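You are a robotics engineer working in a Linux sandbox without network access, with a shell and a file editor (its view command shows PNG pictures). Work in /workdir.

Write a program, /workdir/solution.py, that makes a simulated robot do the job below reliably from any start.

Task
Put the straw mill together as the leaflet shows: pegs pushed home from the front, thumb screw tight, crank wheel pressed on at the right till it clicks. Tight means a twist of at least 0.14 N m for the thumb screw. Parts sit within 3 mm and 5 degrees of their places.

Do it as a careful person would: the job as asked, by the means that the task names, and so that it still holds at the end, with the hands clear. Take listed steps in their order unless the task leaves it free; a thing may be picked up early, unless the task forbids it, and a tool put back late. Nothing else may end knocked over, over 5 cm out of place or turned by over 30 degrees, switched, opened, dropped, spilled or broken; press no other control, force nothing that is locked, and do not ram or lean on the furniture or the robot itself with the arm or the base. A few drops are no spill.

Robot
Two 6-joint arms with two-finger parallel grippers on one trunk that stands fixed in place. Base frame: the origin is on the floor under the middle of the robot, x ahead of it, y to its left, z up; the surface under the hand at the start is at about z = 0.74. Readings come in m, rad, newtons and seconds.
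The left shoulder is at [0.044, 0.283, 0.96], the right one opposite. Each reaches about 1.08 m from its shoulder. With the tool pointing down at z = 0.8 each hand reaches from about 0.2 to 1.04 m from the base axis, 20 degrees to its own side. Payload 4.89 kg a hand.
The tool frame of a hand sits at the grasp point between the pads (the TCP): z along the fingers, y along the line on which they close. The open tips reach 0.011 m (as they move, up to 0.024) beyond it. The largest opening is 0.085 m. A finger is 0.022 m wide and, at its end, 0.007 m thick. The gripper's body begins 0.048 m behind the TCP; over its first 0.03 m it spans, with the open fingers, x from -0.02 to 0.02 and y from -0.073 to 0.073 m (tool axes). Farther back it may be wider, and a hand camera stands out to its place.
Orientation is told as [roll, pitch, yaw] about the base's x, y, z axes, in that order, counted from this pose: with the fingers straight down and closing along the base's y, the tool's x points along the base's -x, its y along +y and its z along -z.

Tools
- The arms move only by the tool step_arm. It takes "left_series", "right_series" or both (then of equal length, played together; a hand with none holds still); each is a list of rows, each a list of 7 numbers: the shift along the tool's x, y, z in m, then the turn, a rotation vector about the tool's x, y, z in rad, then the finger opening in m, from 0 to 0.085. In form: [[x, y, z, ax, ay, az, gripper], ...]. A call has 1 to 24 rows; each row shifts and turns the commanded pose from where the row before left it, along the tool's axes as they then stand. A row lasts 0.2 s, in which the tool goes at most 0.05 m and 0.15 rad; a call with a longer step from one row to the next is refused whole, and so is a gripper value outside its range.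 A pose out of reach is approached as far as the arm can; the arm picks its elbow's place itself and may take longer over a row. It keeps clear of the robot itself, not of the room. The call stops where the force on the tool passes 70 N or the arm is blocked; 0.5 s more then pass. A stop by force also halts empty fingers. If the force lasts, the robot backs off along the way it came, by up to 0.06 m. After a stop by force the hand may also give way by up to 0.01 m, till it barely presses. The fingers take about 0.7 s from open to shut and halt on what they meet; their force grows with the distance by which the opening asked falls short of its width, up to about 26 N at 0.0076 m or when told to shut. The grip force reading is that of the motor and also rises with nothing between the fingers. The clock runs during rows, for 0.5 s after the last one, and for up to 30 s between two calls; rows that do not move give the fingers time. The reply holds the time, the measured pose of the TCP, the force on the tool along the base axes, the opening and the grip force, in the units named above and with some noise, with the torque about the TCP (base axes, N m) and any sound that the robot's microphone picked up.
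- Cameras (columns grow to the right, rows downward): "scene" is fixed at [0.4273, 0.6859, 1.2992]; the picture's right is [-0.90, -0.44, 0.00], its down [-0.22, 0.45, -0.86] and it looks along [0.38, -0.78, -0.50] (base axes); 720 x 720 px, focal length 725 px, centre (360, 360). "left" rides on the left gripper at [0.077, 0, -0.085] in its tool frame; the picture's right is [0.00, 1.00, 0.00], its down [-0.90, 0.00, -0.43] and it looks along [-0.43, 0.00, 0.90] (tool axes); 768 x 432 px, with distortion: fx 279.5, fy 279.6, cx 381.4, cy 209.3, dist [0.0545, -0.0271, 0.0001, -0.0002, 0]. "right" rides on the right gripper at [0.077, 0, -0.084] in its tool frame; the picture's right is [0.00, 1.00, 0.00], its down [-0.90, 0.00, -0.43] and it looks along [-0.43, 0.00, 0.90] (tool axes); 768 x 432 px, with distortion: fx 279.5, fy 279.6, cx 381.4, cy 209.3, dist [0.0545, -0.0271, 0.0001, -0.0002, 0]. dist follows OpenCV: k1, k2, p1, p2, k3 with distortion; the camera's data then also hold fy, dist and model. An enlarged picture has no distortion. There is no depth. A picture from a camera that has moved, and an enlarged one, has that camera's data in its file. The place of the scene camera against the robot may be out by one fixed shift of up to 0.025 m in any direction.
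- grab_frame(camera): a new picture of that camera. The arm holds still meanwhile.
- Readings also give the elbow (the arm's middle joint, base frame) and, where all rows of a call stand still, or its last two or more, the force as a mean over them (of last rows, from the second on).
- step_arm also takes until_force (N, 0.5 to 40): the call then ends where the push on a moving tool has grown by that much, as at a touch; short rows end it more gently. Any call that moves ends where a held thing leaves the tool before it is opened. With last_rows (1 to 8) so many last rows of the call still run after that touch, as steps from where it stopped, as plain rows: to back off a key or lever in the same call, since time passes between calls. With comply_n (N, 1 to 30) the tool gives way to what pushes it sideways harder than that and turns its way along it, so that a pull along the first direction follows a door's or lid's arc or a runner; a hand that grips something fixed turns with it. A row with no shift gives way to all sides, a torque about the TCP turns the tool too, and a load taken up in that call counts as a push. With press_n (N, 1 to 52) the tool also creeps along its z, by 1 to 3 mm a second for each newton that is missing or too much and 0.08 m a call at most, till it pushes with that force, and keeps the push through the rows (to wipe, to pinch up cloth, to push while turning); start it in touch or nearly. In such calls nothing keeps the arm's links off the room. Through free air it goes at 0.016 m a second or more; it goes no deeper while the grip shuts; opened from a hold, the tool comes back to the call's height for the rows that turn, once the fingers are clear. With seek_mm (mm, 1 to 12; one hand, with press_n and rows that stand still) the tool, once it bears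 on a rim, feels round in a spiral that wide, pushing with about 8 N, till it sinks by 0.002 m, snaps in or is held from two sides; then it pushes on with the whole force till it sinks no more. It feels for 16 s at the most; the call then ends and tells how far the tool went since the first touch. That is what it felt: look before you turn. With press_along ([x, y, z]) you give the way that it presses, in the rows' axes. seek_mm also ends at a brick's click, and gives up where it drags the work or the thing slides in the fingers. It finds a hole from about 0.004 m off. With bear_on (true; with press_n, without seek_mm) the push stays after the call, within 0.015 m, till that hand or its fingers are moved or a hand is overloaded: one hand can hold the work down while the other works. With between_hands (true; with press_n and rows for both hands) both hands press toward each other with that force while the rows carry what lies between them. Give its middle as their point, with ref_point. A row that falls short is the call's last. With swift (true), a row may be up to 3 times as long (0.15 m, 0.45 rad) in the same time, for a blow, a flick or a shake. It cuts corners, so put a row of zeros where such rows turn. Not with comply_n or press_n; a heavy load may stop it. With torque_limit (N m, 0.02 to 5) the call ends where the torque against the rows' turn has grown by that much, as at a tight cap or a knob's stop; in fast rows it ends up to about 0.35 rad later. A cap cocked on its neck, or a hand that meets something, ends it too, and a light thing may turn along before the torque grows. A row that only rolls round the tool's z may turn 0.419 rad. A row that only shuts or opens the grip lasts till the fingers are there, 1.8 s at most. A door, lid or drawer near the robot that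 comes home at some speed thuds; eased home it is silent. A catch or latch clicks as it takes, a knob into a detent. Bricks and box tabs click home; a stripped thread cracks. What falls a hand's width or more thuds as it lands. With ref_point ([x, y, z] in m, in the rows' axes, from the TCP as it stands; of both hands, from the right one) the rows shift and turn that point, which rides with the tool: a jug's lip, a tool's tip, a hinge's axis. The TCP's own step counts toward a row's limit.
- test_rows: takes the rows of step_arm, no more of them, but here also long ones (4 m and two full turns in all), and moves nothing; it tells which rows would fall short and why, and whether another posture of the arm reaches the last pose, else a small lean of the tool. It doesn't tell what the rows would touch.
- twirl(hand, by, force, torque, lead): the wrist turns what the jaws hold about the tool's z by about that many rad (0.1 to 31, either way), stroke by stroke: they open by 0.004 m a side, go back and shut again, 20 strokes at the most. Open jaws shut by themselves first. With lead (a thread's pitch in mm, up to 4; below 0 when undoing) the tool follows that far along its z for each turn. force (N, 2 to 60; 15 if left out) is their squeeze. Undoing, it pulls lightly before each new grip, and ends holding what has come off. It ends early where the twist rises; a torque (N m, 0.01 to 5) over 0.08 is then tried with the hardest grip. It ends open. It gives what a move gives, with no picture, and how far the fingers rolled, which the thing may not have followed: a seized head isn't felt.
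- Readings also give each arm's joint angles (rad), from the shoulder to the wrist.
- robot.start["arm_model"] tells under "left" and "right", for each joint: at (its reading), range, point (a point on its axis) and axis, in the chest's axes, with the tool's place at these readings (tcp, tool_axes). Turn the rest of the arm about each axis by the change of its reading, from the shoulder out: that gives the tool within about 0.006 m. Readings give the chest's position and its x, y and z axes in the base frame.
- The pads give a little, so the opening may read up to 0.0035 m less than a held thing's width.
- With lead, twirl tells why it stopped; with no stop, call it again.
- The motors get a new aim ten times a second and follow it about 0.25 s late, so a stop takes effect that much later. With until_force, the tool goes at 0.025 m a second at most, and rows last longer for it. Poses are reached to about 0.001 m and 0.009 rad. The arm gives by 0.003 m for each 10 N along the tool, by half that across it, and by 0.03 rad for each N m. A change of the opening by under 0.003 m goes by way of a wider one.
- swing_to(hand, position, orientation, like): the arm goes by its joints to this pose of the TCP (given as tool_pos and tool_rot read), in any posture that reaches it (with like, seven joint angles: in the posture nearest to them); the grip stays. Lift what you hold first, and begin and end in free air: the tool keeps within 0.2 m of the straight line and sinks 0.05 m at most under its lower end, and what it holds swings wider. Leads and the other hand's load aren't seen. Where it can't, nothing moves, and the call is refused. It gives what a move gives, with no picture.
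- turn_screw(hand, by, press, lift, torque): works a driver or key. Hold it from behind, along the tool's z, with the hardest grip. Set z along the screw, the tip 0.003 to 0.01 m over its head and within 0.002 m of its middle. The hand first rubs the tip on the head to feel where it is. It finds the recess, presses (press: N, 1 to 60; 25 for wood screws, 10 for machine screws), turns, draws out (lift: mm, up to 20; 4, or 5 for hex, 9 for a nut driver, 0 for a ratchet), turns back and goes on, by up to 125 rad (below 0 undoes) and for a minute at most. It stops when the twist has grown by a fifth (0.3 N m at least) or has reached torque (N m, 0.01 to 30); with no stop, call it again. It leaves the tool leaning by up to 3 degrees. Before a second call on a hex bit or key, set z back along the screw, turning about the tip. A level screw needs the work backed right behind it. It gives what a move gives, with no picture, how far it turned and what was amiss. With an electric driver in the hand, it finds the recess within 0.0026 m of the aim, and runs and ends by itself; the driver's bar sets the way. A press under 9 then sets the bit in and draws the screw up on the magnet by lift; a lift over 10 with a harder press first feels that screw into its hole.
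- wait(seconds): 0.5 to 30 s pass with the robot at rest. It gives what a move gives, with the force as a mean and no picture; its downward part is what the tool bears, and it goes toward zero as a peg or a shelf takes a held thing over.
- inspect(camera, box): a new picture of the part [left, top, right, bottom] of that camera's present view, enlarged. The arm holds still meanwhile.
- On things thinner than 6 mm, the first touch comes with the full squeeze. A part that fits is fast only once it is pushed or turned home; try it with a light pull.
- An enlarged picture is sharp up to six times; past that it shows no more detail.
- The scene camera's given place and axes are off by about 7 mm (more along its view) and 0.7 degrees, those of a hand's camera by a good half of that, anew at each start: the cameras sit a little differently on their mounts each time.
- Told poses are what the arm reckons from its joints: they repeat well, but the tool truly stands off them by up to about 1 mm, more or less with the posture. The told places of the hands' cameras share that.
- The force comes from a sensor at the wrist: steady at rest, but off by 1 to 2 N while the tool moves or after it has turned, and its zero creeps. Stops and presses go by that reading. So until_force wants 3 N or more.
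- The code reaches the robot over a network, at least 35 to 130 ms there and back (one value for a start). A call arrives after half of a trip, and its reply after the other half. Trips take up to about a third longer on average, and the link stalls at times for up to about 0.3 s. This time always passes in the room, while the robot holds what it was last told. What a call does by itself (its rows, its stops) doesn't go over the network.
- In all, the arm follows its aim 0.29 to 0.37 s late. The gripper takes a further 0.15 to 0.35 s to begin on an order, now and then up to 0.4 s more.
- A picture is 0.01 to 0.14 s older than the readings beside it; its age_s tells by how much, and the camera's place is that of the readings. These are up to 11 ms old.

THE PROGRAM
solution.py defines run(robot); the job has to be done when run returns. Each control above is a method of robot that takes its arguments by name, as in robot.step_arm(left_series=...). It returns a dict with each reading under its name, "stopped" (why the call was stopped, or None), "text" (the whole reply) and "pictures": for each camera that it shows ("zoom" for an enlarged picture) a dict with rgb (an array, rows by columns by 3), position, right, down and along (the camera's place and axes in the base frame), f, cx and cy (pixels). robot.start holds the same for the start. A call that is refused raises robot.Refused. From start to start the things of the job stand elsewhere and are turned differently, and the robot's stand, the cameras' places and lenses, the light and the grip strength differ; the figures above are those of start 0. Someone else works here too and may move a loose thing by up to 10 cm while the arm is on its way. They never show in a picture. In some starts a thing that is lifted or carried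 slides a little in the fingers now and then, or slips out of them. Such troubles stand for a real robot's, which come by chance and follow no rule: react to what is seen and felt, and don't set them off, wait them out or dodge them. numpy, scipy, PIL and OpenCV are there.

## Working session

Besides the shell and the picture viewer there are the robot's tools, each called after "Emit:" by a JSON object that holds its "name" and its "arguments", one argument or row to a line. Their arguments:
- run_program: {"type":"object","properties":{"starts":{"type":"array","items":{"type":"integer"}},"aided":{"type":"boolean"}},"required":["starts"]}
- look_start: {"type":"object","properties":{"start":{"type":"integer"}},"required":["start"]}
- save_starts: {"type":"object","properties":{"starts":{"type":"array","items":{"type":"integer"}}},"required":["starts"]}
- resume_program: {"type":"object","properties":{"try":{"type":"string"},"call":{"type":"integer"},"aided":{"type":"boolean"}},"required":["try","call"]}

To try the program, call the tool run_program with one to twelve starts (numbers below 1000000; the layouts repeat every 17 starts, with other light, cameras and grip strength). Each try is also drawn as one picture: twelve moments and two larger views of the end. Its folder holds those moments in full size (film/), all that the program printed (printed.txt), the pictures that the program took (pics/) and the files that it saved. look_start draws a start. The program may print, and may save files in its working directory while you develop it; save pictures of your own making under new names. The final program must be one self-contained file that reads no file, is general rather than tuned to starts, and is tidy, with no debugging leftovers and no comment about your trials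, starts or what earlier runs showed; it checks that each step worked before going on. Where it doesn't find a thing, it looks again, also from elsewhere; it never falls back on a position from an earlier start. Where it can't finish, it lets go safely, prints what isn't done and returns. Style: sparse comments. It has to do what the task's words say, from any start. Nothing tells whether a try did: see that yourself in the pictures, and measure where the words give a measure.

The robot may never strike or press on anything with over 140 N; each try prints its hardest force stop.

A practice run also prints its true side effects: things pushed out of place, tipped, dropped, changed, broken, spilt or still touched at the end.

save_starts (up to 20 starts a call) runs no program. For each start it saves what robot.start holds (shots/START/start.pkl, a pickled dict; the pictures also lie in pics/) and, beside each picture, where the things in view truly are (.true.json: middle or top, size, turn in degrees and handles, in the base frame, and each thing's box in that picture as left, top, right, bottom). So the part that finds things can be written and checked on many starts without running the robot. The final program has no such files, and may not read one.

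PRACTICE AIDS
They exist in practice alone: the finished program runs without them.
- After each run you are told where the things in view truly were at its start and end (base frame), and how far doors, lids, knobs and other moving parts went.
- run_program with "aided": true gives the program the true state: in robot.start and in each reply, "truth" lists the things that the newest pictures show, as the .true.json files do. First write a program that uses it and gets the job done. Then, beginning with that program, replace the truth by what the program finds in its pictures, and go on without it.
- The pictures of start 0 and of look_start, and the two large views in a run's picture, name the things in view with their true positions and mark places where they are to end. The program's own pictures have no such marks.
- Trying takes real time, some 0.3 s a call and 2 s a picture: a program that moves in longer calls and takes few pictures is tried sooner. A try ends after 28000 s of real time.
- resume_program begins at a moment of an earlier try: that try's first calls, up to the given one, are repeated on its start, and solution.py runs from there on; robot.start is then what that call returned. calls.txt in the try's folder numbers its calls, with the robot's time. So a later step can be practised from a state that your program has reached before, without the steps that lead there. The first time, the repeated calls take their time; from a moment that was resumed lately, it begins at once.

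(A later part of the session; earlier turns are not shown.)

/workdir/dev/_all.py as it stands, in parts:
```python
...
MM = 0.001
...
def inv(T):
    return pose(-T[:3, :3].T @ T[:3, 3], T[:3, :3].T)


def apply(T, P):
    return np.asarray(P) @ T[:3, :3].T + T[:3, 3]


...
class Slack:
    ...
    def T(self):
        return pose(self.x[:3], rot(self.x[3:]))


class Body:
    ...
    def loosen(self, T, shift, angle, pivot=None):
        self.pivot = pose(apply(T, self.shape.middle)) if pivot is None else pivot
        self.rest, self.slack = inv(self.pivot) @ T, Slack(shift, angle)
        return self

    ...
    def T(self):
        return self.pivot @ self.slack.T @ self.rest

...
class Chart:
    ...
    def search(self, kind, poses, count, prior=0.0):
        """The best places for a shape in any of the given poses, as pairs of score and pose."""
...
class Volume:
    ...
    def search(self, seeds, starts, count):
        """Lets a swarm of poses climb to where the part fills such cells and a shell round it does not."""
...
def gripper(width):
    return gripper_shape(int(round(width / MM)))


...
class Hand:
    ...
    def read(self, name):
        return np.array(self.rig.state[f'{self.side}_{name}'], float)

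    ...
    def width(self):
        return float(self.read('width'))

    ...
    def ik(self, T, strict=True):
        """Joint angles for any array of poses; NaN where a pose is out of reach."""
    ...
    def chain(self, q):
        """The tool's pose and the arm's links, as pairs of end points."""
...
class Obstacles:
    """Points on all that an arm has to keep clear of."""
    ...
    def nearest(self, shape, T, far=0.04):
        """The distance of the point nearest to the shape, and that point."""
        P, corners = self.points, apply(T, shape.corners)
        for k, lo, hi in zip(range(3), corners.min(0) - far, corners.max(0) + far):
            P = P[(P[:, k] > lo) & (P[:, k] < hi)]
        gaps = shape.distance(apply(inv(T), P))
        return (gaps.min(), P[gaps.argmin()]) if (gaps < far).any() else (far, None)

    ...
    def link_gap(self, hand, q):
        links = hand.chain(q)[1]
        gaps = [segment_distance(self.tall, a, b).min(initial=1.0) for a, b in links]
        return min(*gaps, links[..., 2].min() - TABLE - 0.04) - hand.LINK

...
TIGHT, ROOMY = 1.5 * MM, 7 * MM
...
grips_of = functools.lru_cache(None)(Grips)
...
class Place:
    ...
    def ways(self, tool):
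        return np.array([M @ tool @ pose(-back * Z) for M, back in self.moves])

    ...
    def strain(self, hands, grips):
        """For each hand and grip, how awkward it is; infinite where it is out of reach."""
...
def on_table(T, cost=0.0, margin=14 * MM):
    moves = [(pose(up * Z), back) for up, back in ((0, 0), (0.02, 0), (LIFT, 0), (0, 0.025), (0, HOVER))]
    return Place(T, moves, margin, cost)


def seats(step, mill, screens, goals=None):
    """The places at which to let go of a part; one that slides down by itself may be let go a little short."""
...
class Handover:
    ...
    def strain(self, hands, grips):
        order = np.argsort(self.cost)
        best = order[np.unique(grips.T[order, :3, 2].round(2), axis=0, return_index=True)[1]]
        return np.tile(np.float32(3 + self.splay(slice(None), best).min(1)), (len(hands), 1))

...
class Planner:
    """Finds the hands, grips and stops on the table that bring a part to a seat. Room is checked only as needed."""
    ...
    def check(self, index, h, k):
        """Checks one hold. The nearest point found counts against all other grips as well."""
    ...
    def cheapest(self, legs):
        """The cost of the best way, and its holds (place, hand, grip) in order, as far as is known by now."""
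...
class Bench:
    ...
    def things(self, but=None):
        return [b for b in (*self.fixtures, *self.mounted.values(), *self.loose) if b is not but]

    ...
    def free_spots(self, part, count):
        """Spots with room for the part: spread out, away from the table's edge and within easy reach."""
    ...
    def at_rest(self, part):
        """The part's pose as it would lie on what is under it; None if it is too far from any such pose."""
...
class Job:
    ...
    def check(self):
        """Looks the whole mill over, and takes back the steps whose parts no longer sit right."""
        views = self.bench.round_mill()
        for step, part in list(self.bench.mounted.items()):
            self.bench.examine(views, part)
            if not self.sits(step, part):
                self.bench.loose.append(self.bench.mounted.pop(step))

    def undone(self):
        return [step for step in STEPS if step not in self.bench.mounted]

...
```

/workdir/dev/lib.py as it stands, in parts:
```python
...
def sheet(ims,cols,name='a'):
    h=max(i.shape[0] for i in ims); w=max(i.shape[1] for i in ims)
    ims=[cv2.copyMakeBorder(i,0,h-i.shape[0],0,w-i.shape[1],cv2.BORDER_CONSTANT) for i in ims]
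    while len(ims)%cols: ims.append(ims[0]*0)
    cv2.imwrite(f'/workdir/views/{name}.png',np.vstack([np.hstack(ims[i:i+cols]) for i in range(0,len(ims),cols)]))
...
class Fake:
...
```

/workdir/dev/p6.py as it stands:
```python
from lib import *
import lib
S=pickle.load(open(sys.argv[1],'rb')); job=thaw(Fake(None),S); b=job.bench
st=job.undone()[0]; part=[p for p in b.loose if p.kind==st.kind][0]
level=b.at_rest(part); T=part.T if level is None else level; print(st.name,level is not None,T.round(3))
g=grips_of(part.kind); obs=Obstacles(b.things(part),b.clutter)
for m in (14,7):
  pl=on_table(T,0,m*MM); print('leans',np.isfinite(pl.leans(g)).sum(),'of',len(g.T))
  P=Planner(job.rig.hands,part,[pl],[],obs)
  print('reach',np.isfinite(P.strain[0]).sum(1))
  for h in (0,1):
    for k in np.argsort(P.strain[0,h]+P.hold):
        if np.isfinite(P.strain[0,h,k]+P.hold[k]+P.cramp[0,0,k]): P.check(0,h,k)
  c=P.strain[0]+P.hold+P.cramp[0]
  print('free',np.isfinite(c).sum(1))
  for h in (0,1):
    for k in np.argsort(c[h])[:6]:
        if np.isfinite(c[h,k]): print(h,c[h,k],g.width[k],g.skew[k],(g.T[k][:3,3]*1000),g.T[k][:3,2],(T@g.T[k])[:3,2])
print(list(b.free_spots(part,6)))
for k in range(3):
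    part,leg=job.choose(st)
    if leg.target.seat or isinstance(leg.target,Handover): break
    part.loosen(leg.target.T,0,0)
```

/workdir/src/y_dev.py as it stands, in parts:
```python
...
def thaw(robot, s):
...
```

View /workdir/runs/031_start94/film.png

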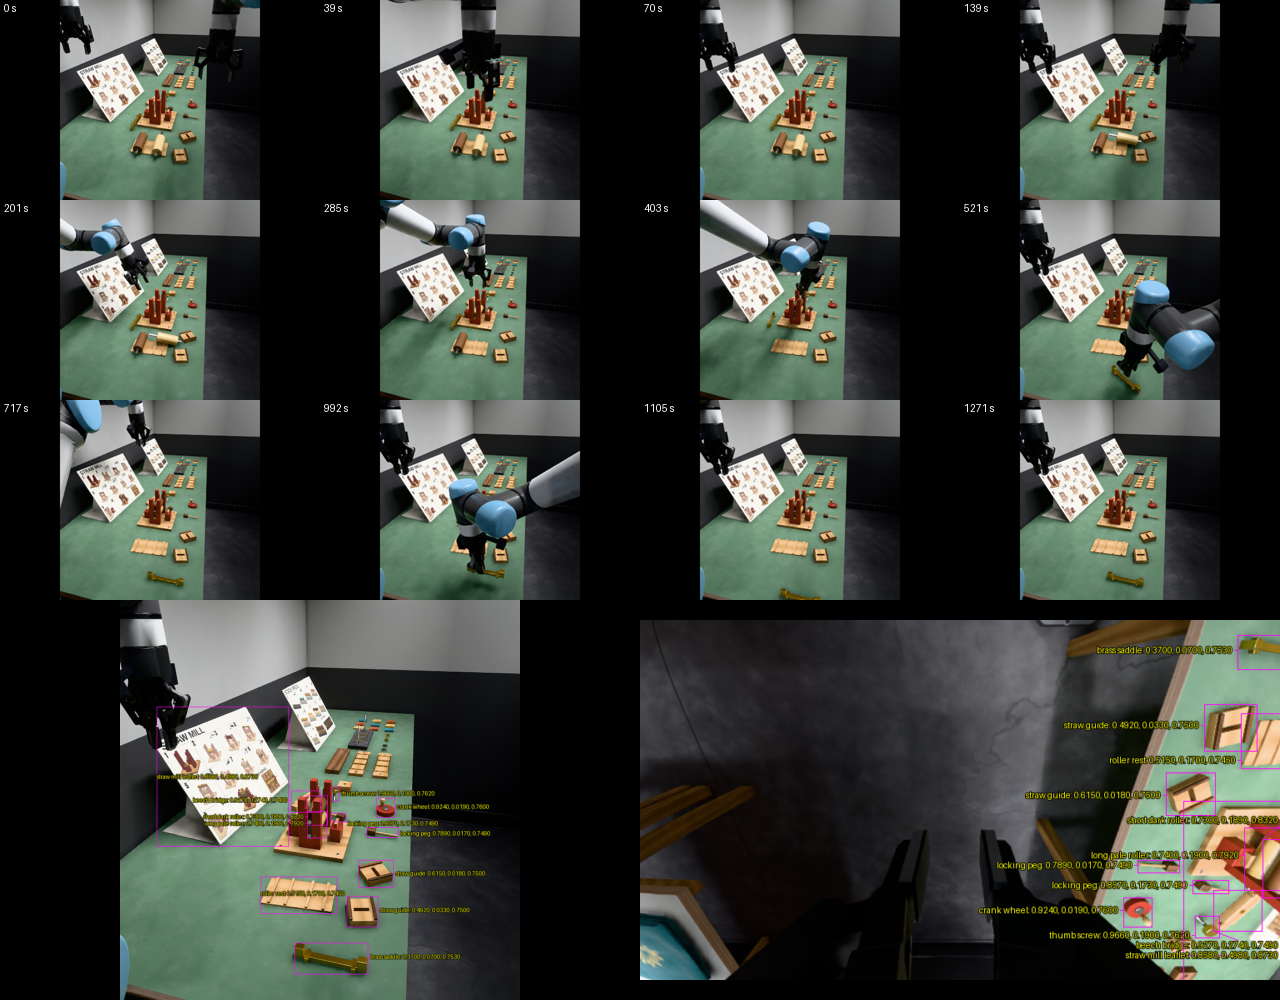

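```bash
cd /workdir/dev; cat > w1.py <<'E'
from lib import *
S=pickle.load(open('../runs/031_start94/ck191.pkl','rb')); job=thaw(Fake(None),S); b=job.bench
h=job.rig.hands[1]
import re
txt=open('../runs/031_start94/replies.txt').read()
for blk in txt.split('\n\n['):
    if 'leant' in blk and 'stopped in' in blk:
        q=np.delete(eval(re.search(r'left_joint angles: (.*)',blk)[1]),2)
        print(blk.split('\n')[0], h.chain(q)[1].round(3).tolist()[:2])
print([ (x.kind,apply(x.T,x.shape.corners).max(0)) for x in b.fixtures])
print(b.spots[b.spots[:,3]>0].min(0),b.spots[b.spots[:,3]>0].max(0))
for l in range(17):
    S=pickle.load(open(f'lay/{l}.pkl','rb')); job=thaw(Fake(None),S); b=job.bench
    M=inv(b.mill.T); sp=apply(M,b.spots[b.spots[:,3]>0,:3])
    lf=[x for x in b.fixtures if x.kind=='leaflet'][0]
    print(l,'table',sp.min(0)[:2],sp.max(0)[:2],'leaflet',apply(M@lf.T,lf.shape.corners).min(0),apply(M@lf.T,lf.shape.corners).max(0))
E
OMP_NUM_THREADS=1 python w1.py; grep -l "leant" ../runs/*/replies.txt
```

```text
191] step_arm {'left_series': 14} [[[0.144, 0.465, 1.374], [0.388, 0.595, 1.097]], [[0.378, 0.612, 1.097], [0.451, 0.477, 1.097]]]
228] step_arm {'left_series': 16} [[[0.02, 0.393, 1.382], [0.321, 0.593, 1.229]], [[0.309, 0.61, 1.229], [0.395, 0.481, 1.229]]]
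265] step_arm {'left_series': 17} [[[0.03, 0.401, 1.383], [0.333, 0.593, 1.227]], [[0.323, 0.61, 1.227], [0.405, 0.48, 1.227]]]
302] step_arm {'left_series': 17} [[[0.028, 0.4, 1.383], [0.331, 0.593, 1.226]], [[0.32, 0.61, 1.226], [0.403, 0.48, 1.226]]]
339] step_arm {'left_series': 17} [[[0.026, 0.399, 1.383], [0.332, 0.585, 1.224]], [[0.322, 0.602, 1.224], [0.402, 0.47, 1.224]]]
376] step_arm {'left_series': 15} [[[0.078, 0.429, 1.384], [0.403, 0.586, 1.231]], [[0.394, 0.604, 1.231], [0.461, 0.465, 1.231]]]
413] step_arm {'left_series': 15} [[[0.082, 0.431, 1.384], [0.403, 0.594, 1.229]], [[0.394, 0.612, 1.229], [0.464, 0.475, 1.229]]]
450] step_arm {'left_series': 17} [[[0.03, 0.401, 1.383], [0.333, 0.593, 1.226]], [[0.322, 0.61, 1.226], [0.405, 0.48, 1.226]]]
533] step_arm {'left_series': 17} [[[0.027, 0.401, 1.383], [0.341, 0.585, 1.237]], [[0.331, 0.602, 1.237], [0.409, 0.469, 1.237]]]
570] step_arm {'left_series': 17} [[[0.03, 0.401, 1.383], [0.334, 0.593, 1.227]], [[0.323, 0.61, 1.227], [0.405, 0.48, 1.227]]]
[('mill', array([0.82, 0.28, 0.89])), ('leaflet', array([1.08, 0.59, 1.03])), ('block', array([1.07, 0.19, 0.76])), ('cradle', array([0.55, 0.25, 0.75])), ('cradle', array([0.56, 0.17, 0.75]))]
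[ 0.25 -0.05  0.74  0.  ] [1.29 0.53 0.74 0.49]
0 table [-0.48 -0.24] [0.56 0.34] leaflet [-0.21  0.22  0.  ] [0.22 0.42 0.28]
1 table [-0.48 -0.24] [0.56 0.34] leaflet [-0.22  0.21  0.  ] [0.21 0.41 0.29]
2 table [-0.48 -0.24] [0.56 0.34] leaflet [-0.15  0.1   0.  ] [0.28 0.3  0.29]
3 table [-0.48 -0.24] [0.56 0.34] leaflet [-0.34  0.15  0.  ] [0.08 0.31 0.29]
4 table [-0.48 -0.24] [0.56 0.34] leaflet [-0.09  0.16  0.  ] [0.34 0.39 0.27]
5 table [-0.48 -0.24] [0.56 0.34] leaflet [-0.17  0.19  0.  ] [0.26 0.39 0.29]
6 table [-0.48 -0.24] [0.56 0.34] leaflet [-0.3   0.22  0.  ] [0.13 0.44 0.27]
7 table [-0.48 -0.24] [0.56 0.34] leaflet [-0.23  0.18  0.  ] [0.2  0.37 0.28]
8 table [-0.48 -0.24] [0.56 0.34] leaflet [-0.22  0.2   0.  ] [0.21 0.39 0.28]
9 table [-0.48 -0.24] [0.56 0.34] leaflet [-0.09  0.19  0.  ] [0.34 0.4  0.29]
10 table [-0.48 -0.24] [0.56 0.34] leaflet [-0.14  0.19  0.  ] [0.29 0.4  0.28]
11 table [-0.48 -0.24] [0.56 0.34] leaflet [-0.2   0.12  0.  ] [0.23 0.31 0.29]
12 table [-0.48 -0.24] [0.56 0.34] leaflet [-0.21  0.23  0.  ] [0.21 0.43 0.26]
13 table [-0.48 -0.24] [0.56 0.34] leaflet [-0.21  0.21  0.  ] [0.22 0.42 0.27]
14 table [-0.48 -0.24] [0.56 0.34] leaflet [-0.2  0.1  0. ] [0.25 0.34 0.29]
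15 table [-0.48 -0.24] [0.56 0.34] leaflet [-0.22  0.22  0.  ] [0.21 0.43 0.27]
16 table [-0.48 -0.24] [0.56 0.34] leaflet [-0.1   0.21  0.  ] [0.33 0.39 0.29]
../runs/031_start94/replies.txt
```

```bash
cd /workdir/dev; cat > w2.py <<'E'
from lib import *
S=pickle.load(open('../runs/031_start94/ck191.pkl','rb')); job=thaw(Fake(None),S); b=job.bench
h=job.rig.hands[1]
import re
for d in sorted(glob.glob('../runs/0*_start*')):
    if int(d.split('start')[1].split('_')[0])%17!=9 or not os.path.exists(d+'/replies.txt'): continue
    ys=[]
    for blk in open(d+'/replies.txt').read().split('\n\n['):
        m=re.search(r'left_joint angles: (.*)',blk)
        if m: ys.append((round(h.chain(np.delete(eval(m[1]),2))[1][...,1].max(),3),blk.split(']')[0]))
    print(d,sorted(ys)[::-1][:4])
E
OMP_NUM_THREADS=1 python w2.py; cat ../src/d_find.py
```

```text
../runs/008_start9 [(np.float64(0.537), '7'), (np.float64(0.537), '4'), (np.float64(0.537), '2'), (np.float64(0.536), '[1')]
../runs/020_start26 [(np.float64(0.537), '[1'), (np.float64(0.537), '7'), (np.float64(0.537), '36'), (np.float64(0.537), '34')]
../runs/024_start111 [(np.float64(0.537), '[1'), (np.float64(0.537), '8'), (np.float64(0.537), '7'), (np.float64(0.537), '438')]
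../runs/025_start77 [(np.float64(0.578), '535'), (np.float64(0.573), '537'), (np.float64(0.563), '540'), (np.float64(0.563), '539')]
../runs/027_start128 [(np.float64(0.537), '7'), (np.float64(0.537), '357'), (np.float64(0.537), '355'), (np.float64(0.537), '353')]
../runs/030_start145 [(np.float64(0.538), '419'), (np.float64(0.538), '417'), (np.float64(0.538), '413'), (np.float64(0.538), '412')]
../runs/031_start94 [(np.float64(0.612), '413'), (np.float64(0.612), '191'), (np.float64(0.61), '570'), (np.float64(0.61), '450')]

# ---------------------------------------------------------------- finding things

COLOURS = ('green', 'red', 'dark', 'wood', 'pale', 'brass', 'white', 'steel')


def ramp(v, a, b):
    return np.clip((v - a) / (b - a), 0, 1)


def band(v, a, b, c, d):
    return np.minimum(ramp(v, a, b), ramp(v, d, c))


def colour_maps(rgb):
    """How well each pixel goes with each of COLOURS; the green table top sets white balance and brightness."""
    r, g, b = np.moveaxis(rgb, -1, 0)
    table = (g > 1.08 * r) & (g > 1.03 * b) & (g > 45)
    ref = np.median(rgb[table], 0) if table.mean() > 0.03 else np.array([100, 130, 104])
    tint = np.clip(np.sqrt(1.03 * ref[0] / ref[2]), 0.9, 1.1)
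    hsv = cv2.cvtColor((rgb * [1 / tint, 1, tint] / ref[1]).astype(np.float32), cv2.COLOR_RGB2HSV)
    h, s, v = np.moveaxis(hsv, -1, 0)
    h = (h + 60) % 360 - 60
    tinted = ramp(s, 0.08, 0.16) * ramp(v, 0.1, 0.2)
    green = band(h, 75, 95, 165, 185) * ramp(s, 0.06, 0.12) * ramp(v, 0.15, 0.3)
    return np.dstack([
        green,
        band(h, -30, -20, 13, 19) * ramp(s, 0.2, 0.35) * tinted,
        band(h, 0, 10, 34, 50) * ramp(v, 1.4, 1.05) * tinted,
        band(h, 20, 27, 44, 54) * ramp(v, 0.5, 0.95) * ramp(s, 0.9, 0.7) * tinted,
        band(h, 34, 41, 58, 68) * ramp(v, 0.8, 1.15) * ramp(s, 0.75, 0.55) * tinted,
        band(h, 36, 43, 68, 80) * ramp(s, 0.4, 0.65) * tinted,
        ramp(s, 0.22, 0.14) * ramp(v, 0.95, 1.2) * (1 - green),
        (1 - green) * ramp(s, 0.5, 0.25)]).astype(np.float32)


class Chart:
    """What several views say about the colour at each place of level planes above the table."""

    def __init__(self, views, lo, hi, cell, screens=()):
        self.views, self.cell, self.levels = views, cell, {}
        ticks = [np.arange(a, b, cell) for a, b in zip(lo[:2], hi[:2])]
        self.grid = np.stack(np.meshgrid(*ticks, [TABLE], indexing='ij'), -1)[:, :, 0]
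        self.maps = []
        for v in views:
            clear = v.enlarged(v.render(screens, 2 * MM)[0] > 2)[..., None]
            self.maps.append(np.uint8(255 * np.dstack([colour_maps(v.rgb) * clear, clear])))

    def level(self, height):
        """The mean of each colour over the views, and whether any view sees the table through the place."""
        key = int(round(height / (5 * MM)))
        if key not in self.levels:
            total, bare = 0, 0
            for v, maps in zip(self.views, self.maps):
                uv = v.project(self.grid + key * 5 * MM * Z)
                seen = sample(maps, uv) * v.holds(uv)[..., None] / np.float32(255)
                total, bare = total + seen, np.maximum(bare, seen[..., 0])
            self.levels[key] = np.moveaxis(total[..., :-1] / np.maximum(total[..., -1:], 1), -1, 0).copy(), bare
        return self.levels[key]

    def bare(self, points):
        cells = np.round((points - self.grid[0, 0])[:, :2] / self.cell).astype(int)
        return self.level(5 * MM)[1][tuple(np.clip(cells, 0, np.array(self.grid.shape[:2]) - 1).T)]

    def score(self, shape, T):
        """For each place: how well the shape's top, and a margin round it, go with the colours there."""
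        n = int((shape.radius + norm(shape.middle)) / self.cell) + 5
        ticks = np.arange(-n, n + 1) * self.cell
        starts = np.stack(np.meshgrid(ticks, ticks, [1.0], indexing='ij'), -1)[:, :, 0]
        hits = shape.cast(apply(inv(T), starts), np.broadcast_to(-T[2, :3], starts.shape))
        inside = np.isfinite(hits.min(0))
        away, nearest = ndimage.distance_transform_edt(~inside, return_indices=True)
        owner, margin = hits.argmin(0)[tuple(nearest)], (away > 1) & (away < 3.5)
        masks = {}
        for k in np.unique(owner):
            height = 5 * MM * round(np.mean(1 - hits[k][inside & (owner == k)]) / (5 * MM))
            key = height, COLOURS.index(shape.solids[k].colour)
            masks[key] = masks.get(key, False) | (owner == k)
        contrast = inside / inside.sum() - 0.5 * margin / margin.sum()
        bare = np.maximum(self.level(0)[1], self.level(min(masks)[0])[1])
        total = correlate(bare, 0.5 * margin / margin.sum())
        for (height, colour), mask in masks.items():
            colours = self.level(height)[0]
            total += correlate(colours[colour], contrast * mask)
            total -= correlate(colours[0], 0.5 * inside * mask / inside.sum())
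        return total / 1.5

    def search(self, kind, poses, count, prior=0.0):
        """The best places for a shape in any of the given poses, as pairs of score and pose."""
        scores = np.array([self.score(SHAPES[kind], T) for T in poses])
        best, found = scores.max(0) + prior, []
        for _ in range(count):
            i, j = np.unravel_index(best.argmax(), best.shape)
            found.append((float(best[i, j]), pose(self.grid[i, j]) @ poses[scores[:, i, j].argmax()]))
            best[norm(self.grid - self.grid[i, j]) < 0.025] = -1
        return found


def correlate(image, kernel):
    return cv2.filter2D(image, -1, kernel.astype(np.float32), borderType=cv2.BORDER_CONSTANT)


class Volume:
    """For a part that may have fallen any way: how well the pictures go with its colours in each cell of space."""
    CELL, HEIGHT, LOW = 3 * MM, 0.21, 0.085

    def __init__(self, views, lo, hi, known, shape):
        self.shape, self.origin = shape, np.r_[lo[:2], TABLE - self.CELL]
        self.colours = sorted({s.colour for s in shape.solids})
        size = (np.r_[(hi - lo)[:2], self.HEIGHT] / self.CELL).astype(int)
        x, y, z = (o + k * self.CELL for o, k in zip(self.origin, np.indices(size, sparse=True)))
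        at_mill = np.hypot(x - known[0].middle[0], y - known[0].middle[1]) < 0.13
        cells = np.int16(np.argwhere((z > TABLE) & ((z < TABLE + self.LOW) | at_mill)))
        total = np.zeros((len(cells), len(self.colours) + 1), np.float32)
        for view in views:
            maps = self.evidence(view, known)
            for k in np.array_split(np.arange(len(cells)), len(cells) // 30000 + 1):
                P = self.origin + cells[k] * self.CELL
                uv = view.project(P)
                seen = sample(maps, uv[None])[0]
                visible = view.holds(uv) & (apply(inv(view.T), P)[:, 2] < seen[:, -1])
                total[k] += np.c_[seen[:, :-1], visible] * visible[:, None]
            hopeful = total[:, :-1].max(1) > -7
            cells, total = cells[hopeful], total[hopeful]
        P, gain = self.origin + cells * self.CELL, total[:, :-1] / (total[:, -1:] + 2)
        for b in known:
            near = np.flatnonzero(norm(P - b.middle) < b.shape.radius)
            gain[near[b.shape.distance(apply(inv(b.T), P[near])) < -MM]] = -1
        self.field = np.full((*size, len(self.colours)), -1, np.float16)
        self.field[tuple(cells.T)] = np.maximum(gain, -1)
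        self.field[:, :, 1] = -0.2
        self.likely = P[gain.max(1) > 0.35]

    def evidence(self, view, known):
        """How much better each pixel goes with each colour than with what is known to be there, and that depth."""
        maps, (depth, expected) = dict(zip(COLOURS, cv2.split(colour_maps(view.rgb)))), view.render(known, 0.0)
        explained = maps['steel'] * (1 - maps['white'])
        maps['white'] = np.maximum(maps['steel'], 0.6)
        if self.shape.solids[0].colour == 'pale':
            pale = np.minimum(2 * maps['pale'], 1)
            maps.update(pale=np.maximum(pale, 0.85 * maps['wood']), wood=maps['wood'] * (1 - 0.7 * pale))
        for colour in COLOURS:
            explained = np.maximum(explained, maps[colour] * view.enlarged(ndimage.binary_dilation(expected == colour)))
        gain = np.dstack([np.maximum(maps[colour], 0.4) - explained for colour in self.colours])
        return np.dstack([np.minimum(gain, 5 * gain), view.enlarged(depth)])

    def search(self, seeds, starts, count):
        """Lets a swarm of poses climb to where the part fills such cells and a shell round it does not."""
        rng, shape = np.random.default_rng(len(seeds)), self.shape
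        P = rng.uniform(shape.lo - 8 * MM, shape.hi + 8 * MM, (9000, 3))
        gap = shape.distance(P)
        P = np.vstack([P[(gap > -3 * MM) & (gap < -MM)][:80], P[(gap > 4 * MM) & (gap < 7 * MM)][:60]])
        colour = np.array([self.colours.index(s.colour) for s in shape.solids])[shape.distances(P).argmin(0)]

        def score(places, turns):
            W = (P - shape.middle) @ turns.as_matrix().transpose(0, 2, 1) + places[:, None]
            cells = np.clip(((W - self.origin) / self.CELL + 0.5).astype(int), 0, np.array(self.field.shape[:3]) - 1)
            gain = self.field[(*np.moveaxis(cells, -1, 0), colour)].astype(np.float32)
            return gain[:, :80].mean(1) - gain[:, 80:].clip(0).mean(1)

        if not len(seeds):
            return []
        places = np.vstack([rng.choice(seeds, 12000)] + [apply(T, shape.middle) for T in starts])
        turns = np.vstack([rng.normal(size=(12000, 4))] + [Rotation.from_matrix(T[:3, :3]).as_quat() for T in starts])
        best = score(places, Rotation.from_quat(turns))
        for step, rounds, rivals in ((12 * MM, 25, 100), (7 * MM, 40, 40), (4 * MM, 50, 20), (2 * MM, 50, 12)):
            for _ in range(rounds):
                shifts, swings = rng.normal(0, step / 2, (2, *places.shape))
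                moved, swung = places + shifts, Rotation.from_quat(turns) * Rotation.from_rotvec(swings / levers(shape))
                scores = score(moved, swung)
                k = scores > best
                places[k], turns[k], best[k] = moved[k], swung.as_quat()[k], scores[k]
            k = leaders(places, best, rivals)[:rivals * 25]
            places, turns, best = places[k], turns[k], best[k]
        found = []
        for gain, place, R in zip(best, places, Rotation.from_quat(turns).as_matrix()):
            T = pose(place, R) @ pose(-shape.middle)
            near = [inv(other) @ T for _, other in found if norm(apply(other, shape.middle) - place) < 0.06]
            if len(near) < 5 and all(shape.distance(apply(A, shape.corners)).max() > 4 * MM for A in near):
                found.append((gain, T))
        return found[:count]


def levers(shape):
    half = (shape.hi - shape.lo) / 2
    return np.sqrt(half @ half - half ** 2)


def leaders(places, scores, count):
    """The indices of the few best in each small region, the best first."""
    taken, kept = collections.Counter(), []
    for k in np.argsort(-scores):
        region = tuple(places[k] // 0.04)
        taken[region] += 1
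        if taken[region] <= count:
            kept.append(k)
    return kept
```

```bash
cd /workdir; for s in 58 57 56; do echo == $s; grep -v "^\[[0-9]*\]   " runs/031_start$s/log.txt | cut -c1-200 | tail -22; ls runs/031_start$s | grep ck | tr '\n' ' '; done
```

```text
== 58
[205] found peg 1.32 [ 871.2 -227.3  749.2] True 92.21
[205] found bridge 1.25 [ 759.8 -307.4  749.1] True 178.49
[205] search 0 []
[205] plan bridge right 6.44 HANDOVER  [-17.1   0.  -10.3] 32.00 0.00
[233] plan bridge right 0.47 seat 0.00 [ 0.   0.  25.8] 32.00 0.00
[256] plan left peg right 0.48 seat 0.00 [ -0.  -17.   17.7] 18.00 0.00
[265] DROP peg [ 812.8 -279.2  946.7]
[265] SETBACK dropped for the test
[301] found peg 1.26 [ 758.2 -293.1  749.3] False 178.71
[301] search 0 []
[301] plan left peg right 0.48 seat 0.00 [ 17.7 -17.    0. ] 18.00 0.00
[323] SETBACK no way was found to bring the right peg in
[340] search 0 []
[340] SETBACK no way was found to bring the right peg in
[358] search 0 []
[358] SETBACK no way was found to bring the right peg in
[376] search 0 []
[376] SETBACK no way was found to bring the right peg in
[394] search 0 []
[394] SETBACK no way was found to bring the right peg in
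[394] GIVEN UP the right peg could not be put in
[395] END ['right peg', 'thumb screw', 'back guide', 'front guide', 'crank wheel'] 209.82
ck044.pkl ck053.pkl ck112.pkl ck136.pkl ck159.pkl ck169.pkl ck233.pkl ck256.pkl ck265.pkl ck323.pkl ck340.pkl ck358.pkl ck376.pkl ck394.pkl == 57
[320] found bridge 1.21 [1060.4 -439.8  748. ] False 178.75
[320] search 0 []
[320] plan bridge right 7.64 HANDOVER  [-32.1   0.   -7.9] 32.00 0.00
[324] plan bridge right 3.81 seat 0.00 [-27.6   0.   27.6] 32.00 0.00
[356] plan left peg right 0.48 seat 0.00 [ -0.  -17.   17.7] 18.00 0.00
[365] DROP peg [ 737.3 -203.1  859. ]
[365] SETBACK dropped for the test
[401] found peg 1.26 [ 777.  -170.7  754.3] True 132.59
[401] found peg 1.26 [ 724.4 -224.7  749.7] True 1.33
[401] search 0 []
[401] plan left peg right 1.39 seat 0.00 [ -0.  -17.   17.7] 18.00 0.00
[425] SETBACK no way was found to bring the right peg in
[442] search 0 []
[442] SETBACK no way was found to bring the right peg in
[460] search 0 []
[460] SETBACK no way was found to bring the right peg in
[478] search 0 []
[478] SETBACK no way was found to bring the right peg in
[496] search 0 []
[496] SETBACK no way was found to bring the right peg in
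[496] GIVEN UP the right peg could not be put in
[497] END ['right peg', 'thumb screw', 'back guide', 'front guide', 'crank wheel'] 244.75
ck044.pkl ck068.pkl ck078.pkl ck138.pkl ck144.pkl ck190.pkl ck253.pkl ck275.pkl ck284.pkl ck324.pkl ck356.pkl ck365.pkl ck425.pkl ck442.pkl ck460.pkl ck478.pkl ck496.pkl == 56
[44] found peg 1.25 [ 835.  -287.6  748.8] True 1.24
[44] found bridge 1.22 [ 931.4 -424.1  748.4] True 1.87
[44] found screw 1.16 [ 818.1 -416.4  761.3] True 0.92
[44] found saddle 1.15 [703.5 134.8 751.8] True 0.58
[44] found block 1.13 [ 820.7 -448.6  751.5] True 1.00
[44] found dark roller 1.07 [904.3 121.5 763.7] True 0.29
[44] found pale roller 1.00 [823.3 121.6 764. ] True 0.56
[44] plan pale roller right 1.24 seat 0.00 [ 2.  -3.4 15.9] 40.00 0.00
[54] DROP pale roller [822.  128.2 993.6]
[54] SETBACK dropped for the test
[90] found saddle 1.15 [696.6 140.6 752. ] True 0.42
[90] found pale roller 1.14 [764.1 156.8 759.3] True 0.51
[90] search 0 []
[90] plan pale roller right 4.51 seat 0.00 [-17.    0.   15.9] 40.00 0.00
[103] SETBACK the pale roller has shifted too far in the fingers
[103] SETBACK there is no room to set the pale roller down
[103] SETBACK there is no room to set the pale roller down
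[103] SETBACK there is no room to set the pale roller down
[103] SETBACK there is no room to set the pale roller down
[103] SETBACK there is no room to set the pale roller down
[103] GIVEN UP the pale roller could not be put in
[107] END ['pale roller', 'dark roller', 'saddle', 'bridge', 'left peg', 'right peg', 'thumb screw', 'back guide', 'front guide', 'crank wheel'] 104.38
ck044.pkl ck054.pkl ck103.pkl 
```

```bash
cd /workdir/dev; export OMP_NUM_THREADS=1; python p6.py ../runs/031_start58/ck358.pkl 2>&1 | tail -22;  python p6.py ../runs/031_start57/ck460.pkl 2>&1 | tail -22; grep -E "^\[(9[0-9]|10[0-7])\]" ../runs/031_start56/log.txt | cut -c1-220; grep -n inspect ../runs/031_start58/replies.txt | sed -n '/\[34[0-9]\]\|\[35[0-8]\]/p' | cut -c1-70; grep -n inspect ../runs/031_start57/replies.txt | sed -n '/\[44[3-9]\]\|\[45[0-8]\]/p' | cut -c1-70
```

```text
0 0.2649723 0.018000000000000002 0.0 [ -0.   -14.   -17.67] [0. 0. 1.] [-0.  0. -1.]
0 0.32376105 0.018000000000000002 0.0 [ -0.   -11.   -19.17] [0. 0. 1.] [-0.  0. -1.]
0 0.34653378 0.018000000000000002 0.0 [ -0.   -14.33 -18.88] [0.   0.17 0.98] [-0.17 -0.04 -0.98]
0 0.34926465 0.018000000000000002 0.0 [ -0.   -10.67 -18.88] [-0.   -0.17  0.98] [ 0.17  0.04 -0.98]
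0 0.37806466 0.018000000000000002 0.0 [ -0.    -7.67 -18.88] [-0.   -0.17  0.98] [ 0.17  0.04 -0.98]
leans 236 of 6196
reach [112   0]
free [112   0]
0 0.19380626 0.018000000000000002 0.0 [ -0.   -11.   -17.67] [0. 0. 1.] [-0.  0. -1.]
0 0.2649723 0.018000000000000002 0.0 [ -0.   -14.   -17.67] [0. 0. 1.] [-0.  0. -1.]
0 0.32376105 0.018000000000000002 0.0 [ -0.   -11.   -19.17] [0. 0. 1.] [-0.  0. -1.]
0 0.34653378 0.018000000000000002 0.0 [ -0.   -14.33 -18.88] [0.   0.17 0.98] [-0.17 -0.04 -0.98]
0 0.34926465 0.018000000000000002 0.0 [ -0.   -10.67 -18.88] [-0.   -0.17  0.98] [ 0.17  0.04 -0.98]
0 0.37806466 0.018000000000000002 0.0 [ -0.    -7.67 -18.88] [-0.   -0.17  0.98] [ 0.17  0.04 -0.98]
[array([ 0.68, -0.  ,  0.74]), array([ 0.68, -0.14,  0.74]), array([ 0.7 , -0.28,  0.74]), array([0.68, 0.14, 0.74]), array([ 0.84, -0.24,  0.74]), array([0.8 , 0.06, 0.74])]
Traceback (most recent call last):
  File "/workdir/dev/p6.py", line 21, in <module>
    part,leg=job.choose(st)
             ~~~~~~~~~~^^^^
  File "/workdir/dev/_all.py", line 1977, in choose
    raise Setback(f'no way was found to bring the {step.name} in' if parts else f'no {step.kind} is seen')
lib.Setback: no way was found to bring the right peg in
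0 4.3435125 0.026000000000000002 20.0 [-23.72 -11.    -8.27] [0.94 0.   0.34] [ 0.31  0.26 -0.92]
0 4.3803816 0.026000000000000002 20.0 [-23.36  -6.88  -8.27] [ 0.93 -0.16  0.34] [ 0.16  0.34 -0.93]
0 4.4211845 0.026000000000000002 20.0 [-22.29  -2.89  -8.27] [ 0.88 -0.32  0.34] [ 0.01  0.4  -0.92]
1 4.345857 0.026000000000000002 20.0 [-23.72 -11.    -8.27] [0.94 0.   0.34] [ 0.31  0.26 -0.92]
leans 10 of 6196
reach [10  2]
free [9 1]
0 2.9299436 0.006 0.0 [-18.97  21.34  -0.  ] [ 0.98 -0.17  0.  ] [ 0.29  0.6  -0.74]
0 3.37843 0.006 0.0 [-18.97  21.34  -0.  ] [ 0.98 -0.17  0.  ] [ 0.29  0.6  -0.74]
0 4.0323405 0.026000000000000002 -20.0 [-21.39 -10.23  -8.27] [ 0.93 -0.16  0.34] [ 0.16  0.34 -0.93]
0 4.198468 0.026000000000000002 20.0 [-22.29  -5.89  -8.27] [ 0.88 -0.32  0.34] [ 0.01  0.4  -0.92]
0 4.242263 0.026000000000000002 -20.0 [-21.39 -13.23  -8.27] [ 0.93 -0.16  0.34] [ 0.16  0.34 -0.93]
0 4.3111606 0.026000000000000002 20.0 [-22.29  -8.89  -8.27] [ 0.88 -0.32  0.34] [ 0.01  0.4  -0.92]
1 4.345857 0.026000000000000002 20.0 [-23.72 -11.    -8.27] [0.94 0.   0.34] [ 0.31  0.26 -0.92]
[array([ 0.73, -0.01,  0.74]), array([ 0.73, -0.15,  0.74]), array([ 0.73, -0.29,  0.74]), array([0.87, 0.03, 0.74]), array([ 0.87, -0.29,  0.74]), array([1.01, 0.01, 0.74])]
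Traceback (most recent call last):
  File "/workdir/dev/p6.py", line 21, in <module>
    part,leg=job.choose(st)
             ~~~~~~~~~~^^^^
  File "/workdir/dev/_all.py", line 1977, in choose
    raise Setback(f'no way was found to bring the {step.name} in' if parts else f'no {step.kind} is seen')
lib.Setback: no way was found to bring the right peg in
[90] found saddle 1.15 [696.6 140.6 752. ] True 0.42
[90] found pale roller 1.14 [764.1 156.8 759.3] True 0.51
[90] search 0 []
[90] plan pale roller right 4.51 seat 0.00 [-17.    0.   15.9] 40.00 0.00
[94]   refit pale roller (0.86 302) FREE [ 0.1 -0.3  1.3 -6.5  3.3 -2.3]
[97]   closed 40.00 44.00 [0.8 0.6 0.7] [ 0.2 -0.8 -0. ]
[99]   sight pale roller (0.89 237) [ 0.4 -0.6  0.2] [1.8 1.1 7. ]
[103]   slid? 0.42 0.95
[103]   sight pale roller (0.95 237) (0.95 275) [ 0.5 -0.1  1.7] [  -0.9 -125.    -4.3] mill (0.93 413) (0.98 400) [-0.4 -0.1  0.6]
[103] SETBACK the pale roller has shifted too far in the fingers
[103] SETBACK there is no room to set the pale roller down
[103] SETBACK there is no room to set the pale roller down
[103] SETBACK there is no room to set the pale roller down
[103] SETBACK there is no room to set the pale roller down
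[103] SETBACK there is no room to set the pale roller down
[103] GIVEN UP the pale roller could not be put in
[104]   down 138.87 [ 0.2  0.  -1.8] stopped in row 22 (right hand): the force on the tool changed by as much as was asked; the commanded pose now lies on the row's line, as far along as the tool got
[107] END ['pale roller', 'dark roller', 'saddle', 'bridge', 'left peg', 'right peg', 'thumb screw', 'back guide', 'front guide', 'crank wheel'] 104.38
5113:[340] inspect {'camera': 'left', 'box': [99, 0, 668, 319]}
5160:[343] inspect {'camera': 'right', 'box': [99, 0, 668, 319]}
5185:[345] inspect {'camera': 'right', 'box': [99, 0, 668, 319]}
5210:[347] inspect {'camera': 'right', 'box': [99, 0, 668, 319]}
5235:[349] inspect {'camera': 'right', 'box': [99, 0, 668, 319]}
5282:[352] inspect {'camera': 'left', 'box': [99, 0, 668, 319]}
5307:[354] inspect {'camera': 'left', 'box': [99, 0, 668, 319]}
5332:[356] inspect {'camera': 'left', 'box': [99, 0, 668, 319]}
5357:[358] inspect {'camera': 'left', 'box': [99, 0, 668, 319]}
6636:[445] inspect {'camera': 'right', 'box': [99, 0, 668, 319]}
6661:[447] inspect {'camera': 'right', 'box': [99, 0, 668, 319]}
6686:[449] inspect {'camera': 'right', 'box': [99, 0, 668, 319]}
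6711:[451] inspect {'camera': 'right', 'box': [99, 0, 668, 319]}
6736:[453] inspect {'camera': 'right', 'box': [99, 0, 668, 319]}
6761:[455] inspect {'camera': 'right', 'box': [99, 0, 668, 319]}
6808:[458] inspect {'camera': 'left', 'box': [99, 0, 668, 319]}
```

```bash
cd /workdir/dev; export OMP_NUM_THREADS=1; grep -E "^\[3(0[1-9]|1[0-9]|2[0-3])\]" ../runs/031_start58/log.txt | cut -c1-220; cat > p10.py <<'E'
from lib import *
S=pickle.load(open(sys.argv[1],'rb')); job=thaw(Fake(None),S); b=job.bench
st=job.undone()[0]; part=[p for p in b.loose if p.kind==st.kind][0]
M=inv(b.mill.T)
for x in b.things(): print(x.kind,(M@x.T)[:3,3]*1000)
g=grips_of(part.kind); obs=Obstacles(b.things(part),b.clutter)
pl=seats(st,b.mill.T,[b.mill])
P=Planner(job.rig.hands,part,pl,[],obs)
print('reach',np.isfinite(P.strain).sum(2))
for h in (0,1):
  for k in np.argsort(P.strain[0,h]+P.hold)[:8]:
    place=pl[0]; ways, shape = place.ways(place.T @ g.T[k]), gripper(g.width[k] + place.margin)
    n=[obs.nearest(shape,T,ROOMY) for T in ways]; gap,pt=min(n,key=lambda p:p[0])
    print(h,k,P.strain[0,h,k],gap*1000,None if pt is None else apply(M,pt)*1000, min(obs.link_gap(job.rig.hands[h],q) for q in job.rig.hands[h].ik(ways)))
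E
python p10.py ../runs/031_start58/ck358.pkl
```

```text
[301] found peg 1.26 [ 758.2 -293.1  749.3] False 178.71
[301] search 0 []
[301] plan left peg right 0.48 seat 0.00 [ 17.7 -17.    0. ] 18.00 0.00
[305]   refit peg (1.00 175) level [ 1.2  0.4  0.   1.2 -1.9 -3.2]
[308]   closed 18.00 25.40 [-0.8 -0.1  0.2] [0.2 0.4 0.7]
[310]   sight peg (0.99 94) [-0.4  0.1 -0.1] [0.2 0.5 1. ]
[313]   sight peg (0.92 117) (0.94 115) [ 0.9 -0.7 -1.5] [0.4 3.7 3.6] mill (0.96 348) (0.99 271) [-0.2 -0.2  0.7]
[316]   sight peg (0.91 119) (0.97 114) [0.1 0.2 0.3] [ 0.1 -1.5 -0.1] mill (0.96 381) (0.99 285) [-0.2  0.2  0.7]
[317]   aim [0.  2.  0.8]
[318]   entered 3.92 [ 0.2 -0.1  0.3]
[319]   in [ 0.2  0.4 -0.3] [-1.2 -0.1 -1.1] True thudthudthud
[323]   examine peg 0.96 146 [-55.  -28.2 137.3] [ 0.9 -0.6  0.8]
[323] SETBACK no way was found to bring the right peg in
mill [0. 0. 0.]
leaflet [-13.62 191.87   2.17]
block [327.96  26.29  -0.43]
cradle [-296.52   77.72   24.64]
cradle [-270.37    1.91   24.64]
cradle [-258.07    5.93   24.64]
pale roller [-0.06  0.35 51.56]
dark roller [ 0.06 -0.39 91.46]
saddle [ 0.81 -0.3  97.59]
bridge [  0.38   0.19 129.21]
peg [-54.98 -28.18 137.31]
guide [-396.56  -26.5     0.43]
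wheel [287.42 -84.65   0.27]
guide [-137.48  125.14   -0.2 ]
screw [295.39  13.44  -0.11]
peg [207.53 -63.56   8.64]
reach [[207 288]
 [207 288]
 [207 288]
 [207 288]]
0 2500 0.0 3.9999999999999654 [ 46.   -28.   128.76] 0.15907488520275265
0 2480 0.030461742 3.9999999999999654 [ 46.   -25.12 143.47] 0.16132557189948643
0 1800 0.030461742 3.9999999999999933 [ 46.   -28.   134.64] 0.15534869737299745
0 1780 0.0 3.999999999999938 [ 46.   -28.   128.76] 0.1592567776130706
0 2520 0.030461742 3.9999999999999654 [ 46.   -28.   128.76] 0.15535977416683439
0 1760 0.030461742 3.9999999999999933 [ 46.   -28.   134.64] 0.16205364569782438
0 2498 0.0 3.999999999999938 [ 64.   -25.12 146.41] 0.1605720363533737
0 2460 0.12184697 3.9999999999999654 [ 46.   -25.12 143.47] 0.1639283933429737
1 2460 0.12184697 3.9999999999999654 [ 46.   -25.12 143.47] 0.1640191965828603
1 1740 0.12184697 3.9999999999999933 [ 46.   -28.   134.64] 0.1652618653644496
1 2470 0.18921925 3.9999999999999654 [ 46.  -28.  131.7] 0.1640191965828603
1 2458 0.12184697 3.9999999999999654 [ 46.   -25.12 143.47] 0.1655146726833029
1 1750 0.18321967 3.9999999999999933 [ 46.   -28.   134.64] 0.1652618653644496
1 2468 0.1881958 3.9999999999999654 [ 46.   -28.   134.64] 0.1655146726833029
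1 2440 0.27415568 3.9999999999999654 [ 46.   -25.12 143.47] 0.1668837294012478
1 1738 0.12184697 3.9999999999999933 [ 46.   -28.   134.64] 0.1667558477527602
```

```bash
cd /workdir/dev; export OMP_NUM_THREADS=1; python p6.py ../runs/031_start58/ck358.pkl 2>&1 | head -12; cat > p11.py <<'E'
from lib import *
S=pickle.load(open(sys.argv[1],'rb')); job=thaw(Fake(None),S); b=job.bench
st=job.undone()[0]; part=[p for p in b.loose if p.kind==st.kind][0]
level=b.at_rest(part); print(part.T,level)
T=part.loosen(level,0,0).T; print(T, T[:3,:3]@T[:3,:3].T)
obs=Obstacles(b.things(part),b.clutter)
P=Planner(job.rig.hands,part,[on_table(T), on_table(T, 0.7, 7 * MM)],seats(st,b.mill.T,[b.mill,*b.mounted.values()]),obs)
print(np.isfinite(P.strain).sum(2))
for i in range(12):
    total,holds=P.cheapest(1); print(total,holds)
    if total==np.inf: break
    for h in set(holds)-P.checked: P.check(*h)
E
python p11.py ../runs/031_start58/ck358.pkl
```

```text
right peg True [[ 0.21 -0.98 -0.    0.78]
 [-0.98 -0.21  0.   -0.29]
 [-0.    0.   -1.    0.75]
 [ 0.    0.    0.    1.  ]]
leans 236 of 6196
reach [112   0]
free [112   0]
0 0.19380626 0.018000000000000002 0.0 [ -0.   -11.   -17.67] [0. 0. 1.] [-0.  0. -1.]
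0 0.2649723 0.018000000000000002 0.0 [ -0.   -14.   -17.67] [0. 0. 1.] [-0.  0. -1.]
0 0.32376105 0.018000000000000002 0.0 [ -0.   -11.   -19.17] [0. 0. 1.] [-0.  0. -1.]
0 0.34653378 0.018000000000000002 0.0 [ -0.   -14.33 -18.88] [0.   0.17 0.98] [-0.17 -0.04 -0.98]
0 0.34926465 0.018000000000000002 0.0 [ -0.   -10.67 -18.88] [-0.   -0.17  0.98] [ 0.17  0.04 -0.98]
[[ 0.21 -0.98 -0.    0.78]
 [-0.98 -0.21  0.   -0.29]
 [-0.    0.   -1.    0.75]
 [ 0.    0.    0.    1.  ]] [[ 0.21 -0.98 -0.    0.78]
 [-0.98 -0.21  0.   -0.29]
 [-0.    0.   -1.    0.75]
 [ 0.    0.    0.    1.  ]]
[[ 0.21 -0.98 -0.    0.78]
 [-0.98 -0.21  0.   -0.29]
 [-0.    0.   -1.    0.75]
 [ 0.    0.    0.    1.  ]] [[ 1. -0.  0.]
 [-0.  1.  0.]
 [ 0.  0.  1.]]
[[112   0]
 [112   0]
 [207 288]
 [207 288]
 [207 288]
 [207 288]]
inf [(np.int64(0), np.int64(0), np.int64(2140)), (np.int64(0), np.int64(0), np.int64(2140))]
```

```bash
cd /workdir/dev; export OMP_NUM_THREADS=1; cat >> p11.py <<'E'
g=P.grips
for i,s in enumerate(P.strain):
    k=np.isfinite(s[0]); print(i,g.T[k][:,:3,2].mean(0), (k&np.isfinite(P.strain[0,0])).sum(), P.places[i].seat, np.isfinite(P.hold[k]).sum())
print(P.start, np.isfinite(P.cramp).all())
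E
python p11.py ../runs/031_start58/ck358.pkl | tail -8; sed -n 1,80p ../src/a_geom.py
```

```text
inf [(np.int64(0), np.int64(0), np.int64(2140)), (np.int64(0), np.int64(0), np.int64(2140))]
0 [-0.01 -0.06  0.96] 112 False 112
1 [-0.01 -0.06  0.96] 112 False 112
2 [ 0.    0.37 -0.8 ] 0 True 207
3 [0.8  0.37 0.  ] 0 True 207
4 [0.   0.37 0.8 ] 0 True 207
5 [-0.8   0.37 -0.  ] 0 True 207
[ 0.  0. inf inf inf inf] True
"""Assembles the straw mill: models are fitted to the camera pictures, and each part is set in under force control."""
import collections
import contextlib
import functools
import itertools

import cv2
import numpy as np
from scipy import ndimage
from scipy.spatial import cKDTree
from scipy.spatial.transform import Rotation, Slerp

MM = 0.001
X, Y, Z = np.eye(3)
DOWN = np.diag([-1.0, 1.0, -1.0])
TABLE = 0.74
OPEN = 0.085


# ---------------------------------------------------------------- geometry

def rot(v):
    return cv2.Rodrigues(np.asarray(v, float))[0]


def rotvec(R):
    return Rotation.from_matrix(R[:3, :3]).as_rotvec()


def norm(v):
    return np.linalg.norm(v, axis=-1)


def unit(v):
    return v / np.maximum(norm(v), 1e-12)[..., None]


def pose(p=(0, 0, 0), R=None):
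    T = np.eye(4)
    T[:3, 3] = p
    if R is not None:
        T[:3, :3] = R
    return T


def turn(v):
    return pose(R=rot(v))


def turned(axis, degrees):
    return [turn(axis * np.radians(d)) for d in degrees]


def inv(T):
    return pose(-T[:3, :3].T @ T[:3, 3], T[:3, :3].T)


def apply(T, P):
    return np.asarray(P) @ T[:3, :3].T + T[:3, 3]


def offset(A, B):
    """The distance and the angle between two poses."""
    return norm(A[:3, 3] - B[:3, 3]), np.arccos(np.clip((np.sum(A[:3, :3] * B[:3, :3]) - 1) / 2, -1, 1))


def within(A, B, distance, angle):
    return bool(np.all(np.array(offset(A, B)) < (distance, angle)))


def spread(a, b, pitch):
    n = max(1, int(round(norm(b - a) / pitch)))
    return a + (b - a) * ((np.arange(n) + 0.5) / n)[:, None]


def edge_rows(points, tangents, n1=(0, 0, 0), n2=(0, 0, 0), fillet=0.0):
    """Edge samples as rows of point, tangent, the two face normals and the fillet's radius."""
    columns = [np.broadcast_to(c, points.shape) for c in (points, tangents, n1, n2)]
    return np.hstack(columns + [np.full((len(points), 1), fillet)])
```

```bash
cd /workdir/dev; export OMP_NUM_THREADS=1; cat > p12.py <<'E'
from lib import *
S=pickle.load(open(sys.argv[1],'rb')); job=thaw(Fake(None),S); b=job.bench
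hand=[h for h in job.rig.hands if h.load][0]; part=hand.load
part.loosen(hand.T @ inv(hand.grip), 0, 0)
print(hand.grip, list(b.free_spots(part,6)))
import matplotlib
E
python p12.py ../runs/031_start56/ck103.pkl | tail -8; cat > m1.py <<'E'
from lib import *
ims=[]
for f in sys.argv[1:]:
    S=pickle.load(open(f,'rb')); job=thaw(Fake(None),S); b=job.bench; M=inv(b.mill.T)
    im=np.zeros((360,580,3),np.uint8)
    def dot(P,c):
        for p in apply(M,P): cv2.circle(im,(int(290+p[0]*500),int(180-p[1]*500)),0,c,-1)
    dot(b.spots[b.spots[:,3]>0,:3],(0,200,0)); dot(b.clutter,(0,0,255))
    for x in b.things(): dot(apply(x.T,x.shape.skin)[::5],(255,255,255) if x in b.loose else (255,160,0))
    ims.append(im)
sheet(ims,2)
E
python m1.py ../runs/031_start56/ck044.pkl ../runs/031_start56/ck103.pkl
```

```text
[[ 0.99  0.   -0.13 -0.02]
 [ 0.   -1.   -0.    0.  ]
 [-0.13 -0.   -0.99  0.02]
 [ 0.    0.    0.    1.  ]] [array([1.  , 0.23, 0.74]), array([1.14, 0.17, 0.74]), array([ 1.08, -0.49,  0.74]), array([ 1.04, -0.63,  0.74])]Traceback (most recent call last):
  File "/workdir/dev/p12.py", line 6, in <module>
    import matplotlib
ModuleNotFoundError: No module named 'matplotlib'
```

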